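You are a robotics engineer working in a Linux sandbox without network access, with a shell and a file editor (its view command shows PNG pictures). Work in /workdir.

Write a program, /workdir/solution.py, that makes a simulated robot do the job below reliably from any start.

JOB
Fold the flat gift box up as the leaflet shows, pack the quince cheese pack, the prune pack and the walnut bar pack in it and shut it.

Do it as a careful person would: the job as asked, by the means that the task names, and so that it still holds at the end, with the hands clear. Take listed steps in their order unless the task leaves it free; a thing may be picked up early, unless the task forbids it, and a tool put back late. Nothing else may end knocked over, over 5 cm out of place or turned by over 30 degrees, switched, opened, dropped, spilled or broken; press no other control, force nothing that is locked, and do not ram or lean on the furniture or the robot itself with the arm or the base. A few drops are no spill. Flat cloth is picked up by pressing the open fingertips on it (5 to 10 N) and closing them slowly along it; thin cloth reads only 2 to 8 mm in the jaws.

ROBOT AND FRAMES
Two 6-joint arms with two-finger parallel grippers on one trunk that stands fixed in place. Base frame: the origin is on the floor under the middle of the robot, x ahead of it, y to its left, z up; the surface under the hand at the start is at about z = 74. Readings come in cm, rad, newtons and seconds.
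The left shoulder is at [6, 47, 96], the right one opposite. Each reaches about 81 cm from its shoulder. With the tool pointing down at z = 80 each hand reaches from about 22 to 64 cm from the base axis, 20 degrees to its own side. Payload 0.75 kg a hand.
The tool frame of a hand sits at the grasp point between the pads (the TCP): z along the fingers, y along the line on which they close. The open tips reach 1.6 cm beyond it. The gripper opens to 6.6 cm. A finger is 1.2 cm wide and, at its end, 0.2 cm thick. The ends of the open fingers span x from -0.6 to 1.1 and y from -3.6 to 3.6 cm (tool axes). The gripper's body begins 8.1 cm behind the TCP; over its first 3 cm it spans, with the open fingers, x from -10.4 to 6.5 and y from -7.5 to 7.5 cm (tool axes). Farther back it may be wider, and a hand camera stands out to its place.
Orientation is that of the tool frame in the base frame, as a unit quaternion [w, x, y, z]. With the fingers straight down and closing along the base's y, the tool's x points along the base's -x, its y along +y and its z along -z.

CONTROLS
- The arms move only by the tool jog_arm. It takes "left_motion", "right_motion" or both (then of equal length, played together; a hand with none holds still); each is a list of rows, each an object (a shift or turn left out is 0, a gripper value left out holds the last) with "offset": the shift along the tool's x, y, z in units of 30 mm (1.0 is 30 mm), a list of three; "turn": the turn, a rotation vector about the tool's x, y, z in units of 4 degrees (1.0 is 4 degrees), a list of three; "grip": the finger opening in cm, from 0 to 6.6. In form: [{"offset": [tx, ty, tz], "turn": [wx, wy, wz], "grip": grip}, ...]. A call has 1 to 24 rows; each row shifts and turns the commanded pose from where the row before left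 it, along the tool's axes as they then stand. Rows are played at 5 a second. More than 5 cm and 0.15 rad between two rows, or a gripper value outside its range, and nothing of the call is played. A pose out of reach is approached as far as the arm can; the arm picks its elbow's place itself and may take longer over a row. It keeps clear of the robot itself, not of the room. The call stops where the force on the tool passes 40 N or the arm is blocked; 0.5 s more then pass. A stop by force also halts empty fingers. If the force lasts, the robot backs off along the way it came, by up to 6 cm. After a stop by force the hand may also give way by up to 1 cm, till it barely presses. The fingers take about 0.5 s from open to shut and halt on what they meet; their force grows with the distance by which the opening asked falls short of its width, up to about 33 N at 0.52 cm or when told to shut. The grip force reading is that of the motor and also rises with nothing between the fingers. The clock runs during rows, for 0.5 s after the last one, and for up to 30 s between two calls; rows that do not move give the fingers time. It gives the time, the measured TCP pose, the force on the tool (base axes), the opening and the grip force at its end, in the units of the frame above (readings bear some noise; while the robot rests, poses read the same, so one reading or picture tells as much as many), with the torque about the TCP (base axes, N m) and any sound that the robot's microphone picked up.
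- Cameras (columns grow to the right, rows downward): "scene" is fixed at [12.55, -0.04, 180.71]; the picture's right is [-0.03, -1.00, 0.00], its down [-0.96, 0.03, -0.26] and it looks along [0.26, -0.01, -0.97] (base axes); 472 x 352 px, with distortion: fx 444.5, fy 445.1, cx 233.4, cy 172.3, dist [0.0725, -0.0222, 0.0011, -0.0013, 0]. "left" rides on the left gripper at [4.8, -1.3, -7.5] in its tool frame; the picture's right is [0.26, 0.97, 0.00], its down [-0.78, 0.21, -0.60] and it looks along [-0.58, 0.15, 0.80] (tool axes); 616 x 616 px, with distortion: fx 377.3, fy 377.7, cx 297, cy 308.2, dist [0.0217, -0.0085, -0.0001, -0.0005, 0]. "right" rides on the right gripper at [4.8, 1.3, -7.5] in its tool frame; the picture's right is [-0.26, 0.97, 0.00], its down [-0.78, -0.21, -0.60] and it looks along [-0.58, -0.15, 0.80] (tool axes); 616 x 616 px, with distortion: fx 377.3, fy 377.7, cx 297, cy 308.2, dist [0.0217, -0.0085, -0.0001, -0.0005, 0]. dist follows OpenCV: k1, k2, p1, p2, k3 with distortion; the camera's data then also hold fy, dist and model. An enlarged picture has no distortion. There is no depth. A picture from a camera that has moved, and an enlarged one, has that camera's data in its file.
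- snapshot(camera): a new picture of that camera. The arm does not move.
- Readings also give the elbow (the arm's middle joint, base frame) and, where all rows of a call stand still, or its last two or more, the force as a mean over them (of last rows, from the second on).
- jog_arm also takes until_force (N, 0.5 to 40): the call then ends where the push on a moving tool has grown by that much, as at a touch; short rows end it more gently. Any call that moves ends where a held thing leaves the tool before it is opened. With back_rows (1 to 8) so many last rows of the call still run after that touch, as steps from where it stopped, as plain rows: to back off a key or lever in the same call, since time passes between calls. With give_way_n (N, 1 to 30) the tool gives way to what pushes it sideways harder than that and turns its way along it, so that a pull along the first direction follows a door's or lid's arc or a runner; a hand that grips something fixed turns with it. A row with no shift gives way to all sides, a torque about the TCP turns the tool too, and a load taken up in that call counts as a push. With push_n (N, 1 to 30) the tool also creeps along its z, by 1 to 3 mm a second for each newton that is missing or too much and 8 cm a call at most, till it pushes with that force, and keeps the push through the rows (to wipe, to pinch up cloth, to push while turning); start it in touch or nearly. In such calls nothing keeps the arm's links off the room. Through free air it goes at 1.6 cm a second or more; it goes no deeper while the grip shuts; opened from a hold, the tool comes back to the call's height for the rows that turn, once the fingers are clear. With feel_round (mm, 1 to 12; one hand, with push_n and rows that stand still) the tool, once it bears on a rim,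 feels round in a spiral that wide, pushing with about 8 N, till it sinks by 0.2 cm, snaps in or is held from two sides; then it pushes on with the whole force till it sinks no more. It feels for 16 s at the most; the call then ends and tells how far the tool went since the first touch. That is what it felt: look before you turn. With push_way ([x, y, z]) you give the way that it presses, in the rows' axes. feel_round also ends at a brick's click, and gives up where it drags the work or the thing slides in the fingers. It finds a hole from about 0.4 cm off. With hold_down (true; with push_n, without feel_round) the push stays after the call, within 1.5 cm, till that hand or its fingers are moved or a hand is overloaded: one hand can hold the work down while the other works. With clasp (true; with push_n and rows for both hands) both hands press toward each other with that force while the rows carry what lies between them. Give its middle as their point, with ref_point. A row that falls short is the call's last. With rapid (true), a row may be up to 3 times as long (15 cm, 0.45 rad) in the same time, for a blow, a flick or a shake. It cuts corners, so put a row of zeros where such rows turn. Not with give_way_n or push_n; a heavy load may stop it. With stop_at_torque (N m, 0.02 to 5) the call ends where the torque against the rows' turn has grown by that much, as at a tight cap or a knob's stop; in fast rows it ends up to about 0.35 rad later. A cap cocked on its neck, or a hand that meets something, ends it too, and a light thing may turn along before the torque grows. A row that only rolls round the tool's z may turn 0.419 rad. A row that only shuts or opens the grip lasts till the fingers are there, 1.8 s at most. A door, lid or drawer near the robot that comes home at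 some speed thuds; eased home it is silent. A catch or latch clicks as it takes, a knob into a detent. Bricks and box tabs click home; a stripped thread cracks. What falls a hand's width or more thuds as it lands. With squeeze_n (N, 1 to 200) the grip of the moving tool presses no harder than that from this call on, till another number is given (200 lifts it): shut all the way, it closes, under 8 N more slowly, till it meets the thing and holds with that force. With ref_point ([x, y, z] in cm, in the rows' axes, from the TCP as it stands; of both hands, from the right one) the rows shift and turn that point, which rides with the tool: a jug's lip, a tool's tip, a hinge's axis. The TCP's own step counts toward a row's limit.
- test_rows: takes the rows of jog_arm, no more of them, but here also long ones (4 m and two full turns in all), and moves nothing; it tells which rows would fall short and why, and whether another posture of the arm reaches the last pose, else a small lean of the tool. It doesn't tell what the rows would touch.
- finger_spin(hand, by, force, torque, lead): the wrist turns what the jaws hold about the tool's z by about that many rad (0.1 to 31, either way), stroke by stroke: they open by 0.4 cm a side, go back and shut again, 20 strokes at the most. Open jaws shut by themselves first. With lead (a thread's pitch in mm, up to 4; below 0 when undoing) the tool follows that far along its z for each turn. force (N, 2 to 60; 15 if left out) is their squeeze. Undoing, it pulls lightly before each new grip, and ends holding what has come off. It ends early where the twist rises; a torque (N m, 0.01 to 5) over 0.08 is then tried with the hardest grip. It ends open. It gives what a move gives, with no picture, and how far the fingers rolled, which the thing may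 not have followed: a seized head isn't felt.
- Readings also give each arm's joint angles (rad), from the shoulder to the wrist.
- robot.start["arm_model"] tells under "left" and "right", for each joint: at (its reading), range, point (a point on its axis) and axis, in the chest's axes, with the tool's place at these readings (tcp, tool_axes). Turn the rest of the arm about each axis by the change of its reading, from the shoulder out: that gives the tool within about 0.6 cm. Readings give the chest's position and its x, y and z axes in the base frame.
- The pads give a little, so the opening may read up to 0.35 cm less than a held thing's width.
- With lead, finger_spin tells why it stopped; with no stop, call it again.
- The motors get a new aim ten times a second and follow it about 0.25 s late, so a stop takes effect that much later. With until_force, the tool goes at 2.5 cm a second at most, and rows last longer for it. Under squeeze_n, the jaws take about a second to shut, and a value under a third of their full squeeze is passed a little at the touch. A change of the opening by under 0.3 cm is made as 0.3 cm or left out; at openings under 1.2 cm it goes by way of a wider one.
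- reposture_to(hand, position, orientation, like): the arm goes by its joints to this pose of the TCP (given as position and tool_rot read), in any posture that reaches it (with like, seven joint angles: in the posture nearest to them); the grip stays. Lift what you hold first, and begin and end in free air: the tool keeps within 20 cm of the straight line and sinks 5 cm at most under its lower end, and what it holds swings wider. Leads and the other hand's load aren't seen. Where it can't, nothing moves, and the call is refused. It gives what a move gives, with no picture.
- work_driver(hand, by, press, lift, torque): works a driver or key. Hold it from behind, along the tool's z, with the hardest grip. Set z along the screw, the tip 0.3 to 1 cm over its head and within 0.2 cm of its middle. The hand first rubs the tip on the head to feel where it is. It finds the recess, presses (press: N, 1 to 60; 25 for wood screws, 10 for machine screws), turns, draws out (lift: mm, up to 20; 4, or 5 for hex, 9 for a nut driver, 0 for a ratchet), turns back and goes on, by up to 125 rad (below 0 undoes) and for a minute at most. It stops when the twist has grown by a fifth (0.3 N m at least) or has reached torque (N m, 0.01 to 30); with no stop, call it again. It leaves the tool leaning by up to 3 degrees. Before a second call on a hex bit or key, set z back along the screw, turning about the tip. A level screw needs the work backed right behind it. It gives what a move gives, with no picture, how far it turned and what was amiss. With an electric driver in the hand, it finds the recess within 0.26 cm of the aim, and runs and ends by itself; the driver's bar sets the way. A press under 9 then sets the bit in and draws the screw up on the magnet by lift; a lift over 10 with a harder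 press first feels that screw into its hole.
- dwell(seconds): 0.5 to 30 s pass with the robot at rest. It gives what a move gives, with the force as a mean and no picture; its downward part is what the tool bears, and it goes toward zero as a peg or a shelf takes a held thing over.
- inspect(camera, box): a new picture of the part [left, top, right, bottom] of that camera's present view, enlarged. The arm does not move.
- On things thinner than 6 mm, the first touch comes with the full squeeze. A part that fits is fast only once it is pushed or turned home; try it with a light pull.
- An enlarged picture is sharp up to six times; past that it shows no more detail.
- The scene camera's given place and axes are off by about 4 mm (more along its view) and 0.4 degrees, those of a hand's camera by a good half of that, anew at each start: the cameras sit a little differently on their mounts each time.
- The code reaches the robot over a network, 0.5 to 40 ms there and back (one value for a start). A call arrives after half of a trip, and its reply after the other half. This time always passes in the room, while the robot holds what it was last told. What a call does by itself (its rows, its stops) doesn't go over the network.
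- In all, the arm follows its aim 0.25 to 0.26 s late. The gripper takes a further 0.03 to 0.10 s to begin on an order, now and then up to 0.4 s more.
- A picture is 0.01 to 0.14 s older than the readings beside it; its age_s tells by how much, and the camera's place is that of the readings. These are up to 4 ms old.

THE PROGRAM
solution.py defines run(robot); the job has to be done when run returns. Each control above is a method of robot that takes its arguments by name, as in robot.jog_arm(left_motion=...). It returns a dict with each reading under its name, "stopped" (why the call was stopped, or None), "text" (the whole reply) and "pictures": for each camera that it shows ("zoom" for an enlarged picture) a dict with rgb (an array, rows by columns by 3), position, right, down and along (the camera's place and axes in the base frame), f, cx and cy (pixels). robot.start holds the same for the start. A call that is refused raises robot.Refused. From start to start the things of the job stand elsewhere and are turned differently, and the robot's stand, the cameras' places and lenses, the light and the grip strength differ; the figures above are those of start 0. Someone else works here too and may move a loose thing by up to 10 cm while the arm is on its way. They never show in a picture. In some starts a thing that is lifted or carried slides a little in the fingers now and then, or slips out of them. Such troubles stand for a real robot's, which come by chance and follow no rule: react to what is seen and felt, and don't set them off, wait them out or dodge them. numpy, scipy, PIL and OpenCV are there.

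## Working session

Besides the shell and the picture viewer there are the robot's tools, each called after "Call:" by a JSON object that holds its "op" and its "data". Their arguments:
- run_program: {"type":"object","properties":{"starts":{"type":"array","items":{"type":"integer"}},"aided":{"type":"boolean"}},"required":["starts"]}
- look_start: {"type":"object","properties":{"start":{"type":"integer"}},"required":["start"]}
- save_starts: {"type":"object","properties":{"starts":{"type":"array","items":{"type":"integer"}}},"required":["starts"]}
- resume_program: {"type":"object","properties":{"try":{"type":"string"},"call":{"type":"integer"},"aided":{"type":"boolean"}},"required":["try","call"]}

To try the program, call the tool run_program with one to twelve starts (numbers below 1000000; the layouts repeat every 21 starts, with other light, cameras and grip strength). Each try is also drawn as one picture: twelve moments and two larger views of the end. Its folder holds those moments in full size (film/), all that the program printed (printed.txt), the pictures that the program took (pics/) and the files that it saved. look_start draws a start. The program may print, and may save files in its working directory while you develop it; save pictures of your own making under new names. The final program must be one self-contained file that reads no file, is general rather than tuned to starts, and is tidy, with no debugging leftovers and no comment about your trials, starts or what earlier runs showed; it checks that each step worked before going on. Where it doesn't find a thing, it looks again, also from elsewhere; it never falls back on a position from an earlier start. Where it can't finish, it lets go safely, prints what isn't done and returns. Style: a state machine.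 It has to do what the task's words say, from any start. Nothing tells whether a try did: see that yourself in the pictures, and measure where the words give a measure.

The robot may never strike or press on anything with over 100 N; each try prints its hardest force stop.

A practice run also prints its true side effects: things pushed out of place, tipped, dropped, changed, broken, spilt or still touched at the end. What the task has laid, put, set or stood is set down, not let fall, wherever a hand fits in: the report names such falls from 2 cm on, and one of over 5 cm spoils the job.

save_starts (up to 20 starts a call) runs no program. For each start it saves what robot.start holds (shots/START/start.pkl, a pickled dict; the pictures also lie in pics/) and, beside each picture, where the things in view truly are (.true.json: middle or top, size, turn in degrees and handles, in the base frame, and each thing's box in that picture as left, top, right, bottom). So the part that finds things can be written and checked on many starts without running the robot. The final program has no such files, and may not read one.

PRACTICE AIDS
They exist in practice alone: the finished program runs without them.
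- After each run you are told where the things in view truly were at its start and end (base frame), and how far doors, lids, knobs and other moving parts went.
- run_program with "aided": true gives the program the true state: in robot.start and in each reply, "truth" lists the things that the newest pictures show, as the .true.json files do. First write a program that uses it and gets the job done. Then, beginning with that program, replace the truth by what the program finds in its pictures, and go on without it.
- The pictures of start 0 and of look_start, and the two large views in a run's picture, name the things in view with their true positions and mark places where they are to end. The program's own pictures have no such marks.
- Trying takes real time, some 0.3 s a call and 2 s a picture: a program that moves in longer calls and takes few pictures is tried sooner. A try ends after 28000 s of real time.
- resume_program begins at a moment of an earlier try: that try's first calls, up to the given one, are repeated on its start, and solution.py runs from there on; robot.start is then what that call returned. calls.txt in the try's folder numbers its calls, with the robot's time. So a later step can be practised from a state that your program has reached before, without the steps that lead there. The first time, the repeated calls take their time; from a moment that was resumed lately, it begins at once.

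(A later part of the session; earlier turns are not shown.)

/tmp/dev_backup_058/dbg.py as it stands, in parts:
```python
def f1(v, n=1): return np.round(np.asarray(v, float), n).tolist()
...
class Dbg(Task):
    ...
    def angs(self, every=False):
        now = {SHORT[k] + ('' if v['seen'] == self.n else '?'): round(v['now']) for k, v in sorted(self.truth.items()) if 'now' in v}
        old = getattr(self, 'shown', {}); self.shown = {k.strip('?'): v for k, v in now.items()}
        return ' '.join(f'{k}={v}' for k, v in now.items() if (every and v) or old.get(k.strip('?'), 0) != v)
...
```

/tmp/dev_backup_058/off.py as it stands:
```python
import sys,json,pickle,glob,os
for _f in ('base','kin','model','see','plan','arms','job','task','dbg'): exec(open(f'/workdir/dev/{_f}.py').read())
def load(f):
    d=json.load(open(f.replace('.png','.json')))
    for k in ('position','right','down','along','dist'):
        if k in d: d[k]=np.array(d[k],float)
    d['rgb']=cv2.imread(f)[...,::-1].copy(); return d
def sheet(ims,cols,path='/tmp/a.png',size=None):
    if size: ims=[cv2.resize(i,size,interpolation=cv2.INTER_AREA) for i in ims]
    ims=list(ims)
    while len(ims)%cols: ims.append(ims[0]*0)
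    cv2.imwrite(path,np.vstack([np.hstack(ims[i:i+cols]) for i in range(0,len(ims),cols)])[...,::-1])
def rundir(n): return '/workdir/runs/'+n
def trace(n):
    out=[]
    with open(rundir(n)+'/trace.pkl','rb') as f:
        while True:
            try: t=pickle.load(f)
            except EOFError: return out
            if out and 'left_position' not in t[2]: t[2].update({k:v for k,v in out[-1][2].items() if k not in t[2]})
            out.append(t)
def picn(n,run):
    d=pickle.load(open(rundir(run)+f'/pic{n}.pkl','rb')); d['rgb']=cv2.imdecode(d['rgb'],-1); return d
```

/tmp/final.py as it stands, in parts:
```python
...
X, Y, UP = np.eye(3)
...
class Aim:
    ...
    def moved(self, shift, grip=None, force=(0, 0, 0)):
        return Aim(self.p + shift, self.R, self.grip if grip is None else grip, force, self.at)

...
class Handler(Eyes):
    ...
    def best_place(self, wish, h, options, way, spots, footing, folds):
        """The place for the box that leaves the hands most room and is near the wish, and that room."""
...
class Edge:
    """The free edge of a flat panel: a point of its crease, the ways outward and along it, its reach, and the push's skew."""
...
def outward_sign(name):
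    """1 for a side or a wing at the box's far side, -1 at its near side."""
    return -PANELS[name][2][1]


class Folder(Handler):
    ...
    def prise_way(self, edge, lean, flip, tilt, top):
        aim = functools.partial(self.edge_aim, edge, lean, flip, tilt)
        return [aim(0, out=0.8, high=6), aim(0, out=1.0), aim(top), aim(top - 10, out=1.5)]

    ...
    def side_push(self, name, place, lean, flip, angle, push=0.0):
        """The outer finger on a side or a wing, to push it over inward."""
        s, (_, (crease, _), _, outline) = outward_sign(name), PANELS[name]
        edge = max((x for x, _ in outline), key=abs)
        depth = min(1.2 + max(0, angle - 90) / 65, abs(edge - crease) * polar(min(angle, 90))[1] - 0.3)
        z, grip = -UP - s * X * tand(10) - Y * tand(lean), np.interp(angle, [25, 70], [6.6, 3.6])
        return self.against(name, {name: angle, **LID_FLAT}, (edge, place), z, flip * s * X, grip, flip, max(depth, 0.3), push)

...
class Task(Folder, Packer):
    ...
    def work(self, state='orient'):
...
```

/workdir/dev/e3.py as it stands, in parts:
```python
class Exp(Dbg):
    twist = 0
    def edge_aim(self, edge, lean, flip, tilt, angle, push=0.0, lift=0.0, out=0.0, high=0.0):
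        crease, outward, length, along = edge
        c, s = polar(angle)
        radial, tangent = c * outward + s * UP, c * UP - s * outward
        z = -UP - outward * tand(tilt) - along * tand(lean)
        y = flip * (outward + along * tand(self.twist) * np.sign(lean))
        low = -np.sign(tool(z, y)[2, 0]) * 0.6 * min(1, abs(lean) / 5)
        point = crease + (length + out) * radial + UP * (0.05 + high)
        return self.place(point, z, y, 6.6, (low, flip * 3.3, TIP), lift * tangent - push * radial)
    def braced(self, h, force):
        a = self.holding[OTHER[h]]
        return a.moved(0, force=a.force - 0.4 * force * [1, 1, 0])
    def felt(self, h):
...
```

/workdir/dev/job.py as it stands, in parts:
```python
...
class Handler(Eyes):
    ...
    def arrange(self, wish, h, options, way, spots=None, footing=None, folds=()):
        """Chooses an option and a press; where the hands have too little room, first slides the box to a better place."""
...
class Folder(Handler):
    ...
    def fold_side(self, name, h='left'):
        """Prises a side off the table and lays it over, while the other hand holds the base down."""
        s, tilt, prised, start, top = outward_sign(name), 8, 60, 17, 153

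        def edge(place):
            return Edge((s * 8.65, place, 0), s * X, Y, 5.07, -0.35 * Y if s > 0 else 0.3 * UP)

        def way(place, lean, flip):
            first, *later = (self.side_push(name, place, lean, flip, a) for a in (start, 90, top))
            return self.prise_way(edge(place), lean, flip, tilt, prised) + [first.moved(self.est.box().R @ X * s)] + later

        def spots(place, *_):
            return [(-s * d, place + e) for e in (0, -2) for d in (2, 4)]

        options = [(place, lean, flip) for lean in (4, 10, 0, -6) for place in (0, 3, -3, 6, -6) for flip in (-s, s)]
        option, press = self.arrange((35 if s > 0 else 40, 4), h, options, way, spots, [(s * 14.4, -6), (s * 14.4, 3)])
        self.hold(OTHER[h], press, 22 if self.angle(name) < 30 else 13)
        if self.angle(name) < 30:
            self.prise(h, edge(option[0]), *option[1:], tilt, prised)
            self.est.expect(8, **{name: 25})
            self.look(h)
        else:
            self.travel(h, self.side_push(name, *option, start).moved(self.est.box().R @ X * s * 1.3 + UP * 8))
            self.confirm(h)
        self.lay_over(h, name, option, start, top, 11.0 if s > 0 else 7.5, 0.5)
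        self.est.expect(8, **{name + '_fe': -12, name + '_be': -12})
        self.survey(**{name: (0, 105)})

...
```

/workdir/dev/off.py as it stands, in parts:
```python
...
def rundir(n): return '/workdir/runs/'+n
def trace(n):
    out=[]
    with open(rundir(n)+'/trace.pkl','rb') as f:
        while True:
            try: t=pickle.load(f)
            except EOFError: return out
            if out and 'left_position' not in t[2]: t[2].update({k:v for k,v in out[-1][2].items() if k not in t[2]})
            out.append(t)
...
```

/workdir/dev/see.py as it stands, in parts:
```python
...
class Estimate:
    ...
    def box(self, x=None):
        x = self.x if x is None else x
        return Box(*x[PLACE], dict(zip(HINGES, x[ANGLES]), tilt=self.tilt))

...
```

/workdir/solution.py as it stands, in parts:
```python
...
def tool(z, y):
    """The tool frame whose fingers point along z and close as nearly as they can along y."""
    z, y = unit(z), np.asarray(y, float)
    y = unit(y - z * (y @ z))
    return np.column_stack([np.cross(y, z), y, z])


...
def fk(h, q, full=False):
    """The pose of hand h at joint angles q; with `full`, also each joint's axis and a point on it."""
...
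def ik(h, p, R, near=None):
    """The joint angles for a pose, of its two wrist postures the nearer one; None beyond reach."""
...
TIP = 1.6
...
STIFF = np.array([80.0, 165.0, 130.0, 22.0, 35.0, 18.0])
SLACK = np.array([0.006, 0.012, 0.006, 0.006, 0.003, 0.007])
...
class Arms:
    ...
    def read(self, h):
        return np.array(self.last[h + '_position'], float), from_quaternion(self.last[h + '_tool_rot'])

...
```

```bash
cd /workdir/dev; awk '/def edge_aim/{p=1} /def side_push/{p=0} p' ../runs/055_start21/solution.py | grep -v '"""\|^$' | cut -c1-170; grep -n -A14 "def fold_side" ../runs/055_start21/solution.py | grep -i "edge\|tilt" | cut -c1-170; sed -n '/    def command/,/    def settle/p' arms.py | head -90
```

```text
    def edge_aim(self, edge, lean, flip, tilt, angle, push=0.0, lift=0.0, out=0.0, high=0.0):
        crease, outward, length, along, veer = edge
        c, s = polar(angle)
        radial, tangent = c * outward + s * UP, c * UP - s * outward
        z = -UP - outward * tand(tilt) - along * tand(lean)
        point = crease + (length + out) * radial + UP * (0.05 + 0.6 * polar(abs(lean))[1] * 0.5 + high)
        return self.place(point, z, flip * outward, 6.6, (0, flip * 3.3, TIP), lift * tangent - push * (radial + veer * along))
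    def prise_way(self, edge, lean, flip, top, tilt=8):
        def aim(*args, **kw):
            return self.edge_aim(edge, lean, flip, tilt, *args, **kw)
        return [aim(0, out=0.8, high=6), aim(0, out=1.0), aim(top), aim(top - 10, out=1.5)]
    def touch_down(self, h, aim):
        self.travel(h, aim(0, out=0.9, high=6))
        self.confirm(h)
        self.go({h: [aim(0, out=0.9, high=1.5)]})
        self.est.loosen(0.1, 0.3)
        self.look([h])
        self.go({h: [aim(0, out=0.7, high=0.5), aim(0, lift=-5.5, out=0.7)]})
        self.show('down', h)
        return self.miss(h)[2]
    def prise(self, h, edge, lean, flip, top, tilt=8, lift=3.5):
        def aim(*args, high=0.0, **kw):
            return self.edge_aim(edge, lean, flip, tilt, *args, high=high + level, **kw)
        def lead(aims):
            self.play({h: aims, g: [self.braced(h, a.force) for a in aims]})
        g, level, push = OTHER[h], 0.0, 12 + min(self.tries, 2)
        level = self.touch_down(h, aim)
        lead([aim(0, 0, -3, out=0.7), aim(0, 0, -3, out=0.2), aim(0, 3, -3), aim(0, 5, -3)])
        lead([aim(0, 8, -3), aim(0, push, -2)])
        self.show('in', 'both')
        lead([aim(a, np.interp(a, [20, 45], [push, 8]), lift * min(1, a / 22)) for a in top * np.linspace(0, 1, 24) ** 1.5])
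        self.show('up', h)
        miss = self.miss(h) @ self.est.box().R
        if miss @ edge[1] < -1.5:
            raise Setback('the fingertip has slipped off the edge')
        lag = -miss @ (polar(top)[0] * UP - polar(top)[1] * edge[1])
        if lag > 0.9:
            lead(self.between(self.aim[h], [aim(top, 8, lift + min(4, 2.5 * lag))], step=0.5) * 2)
            self.show('more', h)
        self.holding[g] = self.holding[g].moved(0, force=0.6 * self.holding[g].force)
        self.go({h: [aim(top, out=0.3), aim(top - 10, out=1.5)], g: [self.holding[g]]})
        self.est.loosen(0.4, 1.5)
1215-        def edge(place):
1219-            return self.prise_way(edge(place), lean, flip, prised) + [pushes[0].moved(self.est.box().R @ X * s)] + pushes[1:]
1225-            self.prise(h, edge(option[0]), *option[1:], prised)
    def command(self, h, a):
        """The pose to be sent so that the hand comes to the aim."""
        q = ik(h, a.p, a.R, self.q[h])
        if q is None or (q < LIMITS[:, 0]).any() or (q > LIMITS[:, 1]).any():
            raise Setback('a pose is out of reach')
        self.bias[h] *= math.exp(-np.abs(q - self.q[h]).max() / 0.6)
        self.slack[h] = np.clip(self.slack[h] + 3 * (q - self.q[h]), -SLACK, SLACK)
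        self.q[h] = q
        _, _, axes, joints = fk(h, q, True)
        torque = np.cross(axes, a.p + a.R @ a.at - joints) @ a.force / 100
        sag = SAG * (np.cross(axes, a.p - a.R[:, 2] * 10 - joints) @ [0, 0, -0.01])
        return fk(h, q - self.est.x[OFFSET[h]] + self.slack[h] + self.bias[h] - sag + torque / STIFF)

    def rows_for(self, aims):
        """Each hand's rows through its aims, the poses that they command, and the aim that each row serves."""
        rows, poses, serves = {h: [] for h in aims}, {h: [self.sent[h]] for h in aims}, []
        for i in range(max(map(len, aims.values()))):
            steps = {}
            for h, way in aims.items():
                a = way[min(i, len(way) - 1)]
                (p, R), (p2, R2) = poses[h][-1], self.command(h, a)
                steps[h] = p, R, p2 - p, logR(R.T @ R2), a.grip
            n = max(math.ceil(max(np.linalg.norm(d) / 4.5, np.linalg.norm(w) / 0.14, 1)) for _, _, d, w, _ in steps.values())
            serves += [i] * n
            for h, (p, R, d, w, grip) in steps.items():
                for j in range(1, n + 1):
                    row = {'offset': (poses[h][-1][1].T @ d / n / 3).tolist(), 'turn': (np.degrees(w) / n / 4).tolist()}
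                    rows[h].append(row if grip is None else dict(row, grip=float(grip)))
                    poses[h].append((p + d * j / n, R @ rotv(w * j / n)))
        return rows, poses, serves

    def play(self, aims, **options):
        """Sends the hands through their lists of aims; where only card slips from the fingers, they go on."""
        rows, poses, serves = self.rows_for(aims)
        self.aim.update({h: way[-1] for h, way in aims.items()})
        for k in range(0, len(serves), 24):
            reply = self.call('jog_arm', **{h + '_motion': rows[h][k:k + 24] for h in aims}, **options)
            why = reply['stopped'] or ' '.join(line for line in reply['text'].splitlines() if 'out of reach' in line)
            row = re.search(r'row (\d+)', why)
            played = min(k + (int(row[1]) if row else 24), len(serves))
            self.sent.update({h: poses[h][played] for h in aims})
            if not why:
                continue
            rest = {h: aims[h][min(serves[played - 1], len(aims[h]) - 1):] if h in aims else [self.aim[h]] for h in HANDS}
            for h in HANDS:
                self.adopt(h, keep_command=not reply['stopped'] and h + ' hand' not in why)
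            if 'left the tool' not in why or self.carrying:
                raise Setback(why)
            self.play(rest, **options)
            return

    def go(self, ways, step=2.5, turn=5.5, **options):
        """Moves the hands in straight lines through their aims."""
        self.play({h: between(self.aim[h], way, step, turn) for h, way in ways.items()}, **options)

    def settle(self, h, tolerance=0.15):
```

```bash
cd /workdir/dev; sed -n '1215,1217p' ../runs/055_start21/solution.py; grep -A3 "def braced" ../runs/055_start21/solution.py; grep -n "^STIFF\|^SLACK\|^SAG" *.py; ./prs 055 | grep far | sort | cut -c1-120 | head -8; cat > /tmp/k.py <<'E'
exec(open('/workdir/dev/off.py').read())
for p in ([26,1,75.7],[48,6,75.7]):
    R=tool([0.14 if p[0]<30 else -.14,-0.17,-1],X); q=ik('left',np.array(p,float),R); _,_,ax,jt=fk('left',q,True)
    tip=p+R@[0,-3.3 if p[0]<30 else 3.3,TIP]; J=np.cross(ax,tip-jt).T/100
    C=J@np.diag(1/STIFF)@J.T*100; print('cm/N',C.round(3).tolist(),'friction cm per joint',(np.linalg.norm(J,axis=0)*SLACK*100).round(2))
E
python3 /tmp/k.py
```

```text
        def edge(place):
            return np.array([s * 8.65, place, 0]), s * X, 5.07, Y, 0.35 * (s > 0)
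        def way(place, lean, flip):
    def braced(self, h, force):
        """The holding aim of the other hand, set against a push of this one."""
        a = self.holding[OTHER[h]]
        return a.moved(0, force=a.force - 0.45 * force * [1, 1, 0])
arms.py:3:STIFF = np.array([80.0, 165.0, 130.0, 22.0, 35.0, 18.0])
arms.py:4:SLACK = np.array([0.006, 0.012, 0.006, 0.006, 0.003, 0.007])
arms.py:5:SAG = np.array([0, 0.042, 0.031, 0.03, 0.06, 0])
far SLIP 23 (-3,10,-1) at -0.2,-0.2,0.8 dn -0.4 12 in -2.5,-1.2,0.1 F14,-1,-1 r 0.2,0.3,0.3 F-9,-8,19 up -2.9,-0.2,-2.3 
far SLIP 23 (0,10,-1) at -0.2,-0.1,0.8 dn -0.4 12 in -1.0,-0.3,0.0 F17,1,-1 r 0.3,0.2,0.2 F0,1,11 up -2.4,-0.1,-1.7 -> N
far SLIP 23 (0,10,-1) at -0.3,-0.2,0.4 dn -0.5 11 in -0.6,-0.1,0.0 F25,-3,-4 r 0.1,0.3,0.2 F-10,-11,21 up -4.0,-0.8,-1.6
far SLIP 24 (-3,10,-1) at -0.3,-0.5,-0.3 dn -0.2 14 in -0.2,0.0,0.0 F23,0,-3 r 0.1,0.0,0.2 F-11,-13,29 up -2.0,-0.4,-1.1
far SLIP 27 (0,10,-1) at 0.1,0.1,0.4 dn -0.2 11 in -1.0,-0.5,0.0 F17,0,-3 r -0.7,0.7,0.0 F-10,-8,18 up -4.0,-1.6,-1.8 ->
far STOP 23 (0,10,-1) at -0.3,-0.2,0.0 dn -0.5 12 in None up None -> None [0.2,0.3,0.4]
far STOP 30 (0,10,-1) at -0.3,-0.3,-0.2 dn -0.1 13 in None up None -> None [0.1,0.1,0.9]
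far STOP 33 (0,10,-1) at 0.0,0.0,0.4 dn 0.1 14 in None up None -> None [0.0,0.2,-0.4]
cm/N [[0.372, 0.04, 0.055], [0.04, 0.318, -0.162], [0.055, -0.162, 0.202]] friction cm per joint [0.3  0.65 0.29 0.08 0.06 0.02]
cm/N [[0.429, 0.209, 0.116], [0.209, 0.457, -0.127], [0.116, -0.127, 0.307]] friction cm per joint [0.37 0.78 0.26 0.12 0.07 0.02]
```

```bash
cd /workdir/dev; cat > /tmp/k2.py <<'E'
exec(open('/workdir/dev/off.py').read())
for run,n in (('059_start63',105),('059_start55',136),('059_start62',64),('059_start45',76),('059_start63',83),('059_start57',86)):
    T=trace(run); print(run,n)
    for t in T[n-9:n+1]:
        if t[4]=='jog_arm': print('  ',t[0],'R F',t[2]['right_force'],'aimF',f1(t[3]['right'][2]),'p',t[2]['right_position'],'| L F',t[2]['left_force'],f1(t[3]['left'][2]))
E
python3 /tmp/k2.py | sed 's/, /,/g' | awk 'NR%1==0' | cut -c1-135 | head -34
```

```text
059_start63 105
   96 R F [-10.2,-9.8,21.3] aimF [0.0,0.0,-8.5] p [45.05,-1.19,76.39] | L F [-0.2,1.4,1.7] [0.0,0.0,0.0]
   97 R F [3.5,0.3,24.1] aimF [0.0,0.0,-12.4] p [45.06,-1.18,76.37] | L F [-0.9,1.7,1.5] [0.0,0.0,0.0]
   98 R F [5.8,2.4,28.2] aimF [0.0,0.0,-14.9] p [45.07,-1.17,76.37] | L F [0.9,0.6,1.7] [0.0,0.0,0.0]
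   99 R F [5.2,2.1,28.6] aimF [0.0,0.0,-14.9] p [45.07,-1.17,76.37] | L F [-4.0,9.1,2.6] [0.0,0.0,0.0]
   101 R F [5.6,0.9,27.4] aimF [0.0,0.0,-14.9] p [45.06,-1.17,76.37] | L F [0.4,-0.6,4.0] [0.0,0.0,0.0]
   103 R F [5.1,1.6,28.5] aimF [0.0,0.0,-14.9] p [45.07,-1.17,76.37] | L F [-1.6,0.6,14.9] [0.0,0.0,-5.5]
   104 R F [6.1,3.2,28.2] aimF [-2.0,-0.2,-14.9] p [45.06,-1.17,76.36] | L F [-8.0,7.8,6.6] [5.0,0.6,-1.5]
   105 R F [8.3,5.4,1.1] aimF [-5.2,-0.6,-14.9] p [45.21,-1.25,76.47] | L F [2.1,-4.7,-0.1] [12.9,1.6,1.9]
059_start55 136
   127 R F [-7.5,-7.3,4.0] aimF [0.0,0.0,0.0] p [43.72,-1.69,77.76] | L F [4.2,-1.7,0.5] [0.0,0.0,0.0]
   128 R F [-8.2,-7.8,22.6] aimF [0.0,0.0,-8.5] p [43.62,-1.8,76.59] | L F [3.5,-2.1,0.2] [0.0,0.0,0.0]
   129 R F [-6.8,-7.9,24.2] aimF [0.0,0.0,-11.2] p [43.63,-1.77,76.6] | L F [3.6,-2.2,1.5] [0.0,0.0,0.0]
   130 R F [-6.6,-8.0,24.6] aimF [0.0,0.0,-11.2] p [43.64,-1.76,76.6] | L F [-4.5,9.4,1.9] [0.0,0.0,0.0]
   132 R F [-7.2,-7.0,23.5] aimF [0.0,0.0,-11.2] p [43.65,-1.75,76.6] | L F [1.1,-1.2,2.1] [0.0,0.0,0.0]
   134 R F [-6.5,-7.2,23.4] aimF [0.0,0.0,-11.2] p [43.65,-1.75,76.59] | L F [-6.0,8.9,14.7] [0.0,0.0,-5.5]
   135 R F [-5.0,-7.3,26.8] aimF [-2.0,-0.0,-11.2] p [43.66,-1.75,76.6] | L F [-10.1,9.3,6.3] [5.0,0.1,-1.5]
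   136 R F [1.7,0.5,-1.7] aimF [-4.8,-0.1,-11.2] p [43.94,-1.81,76.61] | L F [0.4,-1.1,-0.2] [12.0,0.2,1.6]
059_start62 64
   55 R F [-7.7,-8.8,23.2] aimF [0.0,0.0,-8.5] p [44.3,-0.52,76.07] | L F [0.7,1.3,2.1] [0.0,0.0,0.0]
   56 R F [-5.7,-8.1,23.8] aimF [0.0,0.0,-11.4] p [44.33,-0.49,76.06] | L F [-0.4,0.7,1.2] [0.0,0.0,0.0]
   57 R F [-9.3,-9.5,28.8] aimF [0.0,0.0,-14.0] p [44.33,-0.48,76.05] | L F [-0.8,1.2,1.4] [0.0,0.0,0.0]
   58 R F [-7.6,-6.6,28.2] aimF [0.0,0.0,-14.0] p [44.34,-0.47,76.05] | L F [-4.3,8.5,2.2] [0.0,0.0,0.0]
   60 R F [-7.1,-8.2,28.3] aimF [0.0,0.0,-14.0] p [44.34,-0.47,76.05] | L F [0.8,-2.0,3.2] [0.0,0.0,0.0]
   62 R F [-6.4,-7.6,27.1] aimF [0.0,0.0,-14.0] p [44.35,-0.47,76.05] | L F [-2.9,2.9,13.5] [0.0,0.0,-5.5]
   63 R F [-2.5,-6.9,28.0] aimF [-1.8,0.8,-14.0] p [44.36,-0.49,76.06] | L F [-8.2,6.7,6.0] [4.6,-2.1,-1.5]
   64 R F [1.2,0.3,1.6] aimF [-4.7,2.1,-14.0] p [44.7,-0.79,76.14] | L F [0.6,-1.5,0.6] [11.9,-5.3,1.9]
059_start45 76
   67 R F [-7.4,-10.0,22.1] aimF [0.0,0.0,-8.5] p [42.97,-0.18,76.72] | L F [1.6,-0.1,-0.3] [0.0,0.0,0.0]
   68 R F [-10.1,-8.9,27.1] aimF [0.0,0.0,-12.4] p [42.98,-0.17,76.7] | L F [0.6,-0.2,-0.6] [0.0,0.0,0.0]
   69 R F [-8.9,-9.0,27.1] aimF [0.0,0.0,-12.4] p [42.99,-0.15,76.7] | L F [-4.2,7.9,1.8] [0.0,0.0,0.0]
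   71 R F [-9.5,-8.9,26.1] aimF [0.0,0.0,-12.4] p [42.99,-0.15,76.7] | L F [2.1,-1.4,3.8] [0.0,0.0,0.0]
   73 R F [-8.5,-8.5,26.6] aimF [0.0,0.0,-12.4] p [43.0,-0.15,76.7] | L F [-3.1,3.1,16.2] [0.0,0.0,-5.5]
   74 R F [2.2,-4.0,26.3] aimF [-1.8,0.9,-12.4] p [43.02,-0.16,76.69] | L F [-10.8,9.9,6.5] [4.5,-2.3,-1.5]
```

```bash
cd /workdir/dev; cat > /tmp/k3.py <<'E'
exec(open('/workdir/dev/off.py').read())
os.chdir('/tmp')
for run in ('059_start53','059_start63','059_start58'):
    f=sorted(glob.glob(rundir(run)+'/ck_sides*.pkl'),key=lambda f:int(re.findall(r'\d+',f)[-1]))[0]
    RESUME=('sides',base64.b64encode(open(f,'rb').read()))
    class R: start={'text':''}; Refused=Exception
    b=Dbg(R); h='left'
    for name in ('near','far'):
      s=outward_sign(name); out=[]
      for tilt in (8,14,20,26):
        edge=lambda place: Edge((s*8.65,place,0),s*X,Y,5.07)
        def way(place, lean, flip):
            first, *later = (b.side_push(name, place, lean, flip, a) for a in (17, 90, 153))
            return b.prise_way(edge(place), lean, flip, tilt, 60) + [first.moved(b.est.box().R @ X * s)] + later
        spots=lambda place,*_: [(-s * d, place + e) for e in (0, -2) for d in (2, 4)]
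        options = [(place, lean, flip) for lean in (4, 10, 0, -6) for place in (0, 3, -3, 6, -6) for flip in (-s, s)]
        p,r=b.best_place((35 if s>0 else 40,4),h,options,way,spots,[(s*14.4,-6),(s*14.4,3)],{})
        out.append((tilt,f1(p,2),round(r,1)))
      print(run,name,out)
E
time python3 /tmp/k3.py; grep -h "^T " ../runs/0[0-4]*/log.txt | grep "far\|near" | sed 's/e0=.*//' | head -30
```

```text
059_start53 near [(8, [40.0, 4.0, 0.0], np.float64(1.3)), (14, [41.0, 4.0, 0.0], np.float64(1.3)), (20, [42.0, 4.0, -0.09], np.float64(1.3)), (26, [42.0, 2.0, -0.09], np.float64(1.3))]
059_start53 far [(8, [38.0, 6.0, 0.0], np.float64(1.3)), (14, [38.0, 6.0, 0.09], np.float64(1.3)), (20, [38.0, 10.0, 0.09], np.float64(1.3)), (26, [37.0, 10.0, 0.17], np.float64(1.2))]
059_start63 near [(8, [40.0, 4.0, 0.0], np.float64(1.3)), (14, [41.0, 4.0, 0.0], np.float64(1.3)), (20, [42.0, 4.0, 0.0], np.float64(1.3)), (26, [42.0, 2.0, -0.09], np.float64(1.3))]
059_start63 far [(8, [38.0, 6.0, 0.0], np.float64(1.3)), (14, [38.0, 6.0, 0.09], np.float64(1.3)), (20, [38.0, 10.0, 0.09], np.float64(1.3)), (26, [37.0, 10.0, 0.17], np.float64(1.2))]
059_start58 near [(8, [43.0, 4.0, 0.0], np.float64(1.3)), (14, [43.0, 4.0, 0.0], np.float64(1.3)), (20, [43.0, 4.0, 0.0], np.float64(1.3)), (26, [43.0, 4.0, 0.0], np.float64(1.3))]
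059_start58 far [(8, [38.0, 6.0, 0.0], np.float64(1.3)), (14, [38.0, 6.0, 0.09], np.float64(1.3)), (20, [38.0, 10.0, 0.09], np.float64(1.3)), (26, [37.0, 10.0, 0.17], np.float64(1.2))]
T far lean 10 flip -1 tilt 5 push 8.5+0 down -3: 2.3 
T far lean 10 flip -1 tilt 5 push 8.5+0 down -3: 3.3 
T far lean 10 flip -1 tilt 5 push 5+0 down -3: 7.0 
T far lean 10 flip -1 tilt 5 push 8.5+0 down 0: -0.0 
T far lean 10 flip -1 tilt 5 push 5+5 down -3: 0.7 
T far lean 10 flip -1 tilt 5 push 8.5+0 down -7: -0.0 
T far 4 -1 0 SETBACK left hand out of reach, approached as far as the arm can: ro
T far 10 -1 -5 SETBACK left hand out of reach, approached as far as the arm can: ro
T far 0 -1 0 SETBACK left hand out of reach, approached as far as the arm can: ro
T far lean 20 flip -1 tilt 10 push 8.5+0 down -3: 0.0 
T far lean 10 flip -1 tilt 5 push 8.5+0 down -3: 1.4 
T far lean 10 flip -1 tilt 5 push 8.5+0 down -3: 3.0 
T far lean 10 flip -1 tilt 5 push 5+0 down -3: 2.9 
T far lean 10 flip -1 tilt 5 push 8.5+0 down 0: 2.9 
T far lean 10 flip -1 tilt 5 push 5+5 down -3: 1.9 
T far lean 10 flip -1 tilt 5 push 8.5+0 down -7: 3.0 
T far lean 4 flip -1 tilt 0 push 8.5+0 down -3: 1.1 
T far lean 10 flip -1 tilt -5 push 8.5+0 down -3: 0.0 
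T far lean 0 flip -1 tilt 0 push 8.5+0 down -3: 1.0 
T far lean 20 flip -1 tilt 10 push 8.5+0 down -3: 1.1 
T far lean 10 flip -1 tilt 5 push 8.5+0 down -3: 9.5 
T far lean 10 flip -1 tilt 5 push 8.5+0 down -3: 10.3 
T far lean 10 flip -1 tilt 5 push 5+0 down -3: 11.5 
T far lean 10 flip -1 tilt 5 push 8.5+0 down 0: 10.9 
T far lean 10 flip -1 tilt 5 push 5+5 down -3: 7.5 
T far lean 10 flip -1 tilt 5 push 8.5+0 down -7: -0.0 
T far lean 4 flip -1 tilt 0 push 8.5+0 down -3: -0.0 
T far lean 10 flip -1 tilt -5 push 8.5+0 down -3: 0.0 
T far lean 0 flip -1 tilt 0 push 8.5+0 down -3: 1.0 
T far lean 20 flip -1 tilt 10 push 8.5+0 down -3: 9.2 
real	1m35.362s
user	1m34.816s
sys	0m0.696s
```

```bash
cd /workdir/dev; python3 - <<'E'
s=open('job.py').read()
s=s.replace("""        s, tilt, prised, start, top = outward_sign(name), 8, 60, 17, 153
""","""        s, tilt, prised, start, top = outward_sign(name), {'far': 14, 'near': 20}[name], 60, 17, 153
""")
s=s.replace("-0.35 * Y if s > 0 else 0.3 * UP)","-0.35 * Y * (s > 0))")
s=s.replace("self.arrange((35 if s > 0 else 40, 4), h,","self.arrange((35 if s > 0 else 42, 4), h,")
open('job.py','w').write(s)
open('e5.py','w').write('''class Exp(Dbg):
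    def ears(self): return 'finished'
def run(robot):
    b = Exp(robot)
    b.work()
    log('END', b.angs(True), 'real=%d' % (time.time() - T0))
''')
E
./mk e5.py
```

```text
(no output)
```

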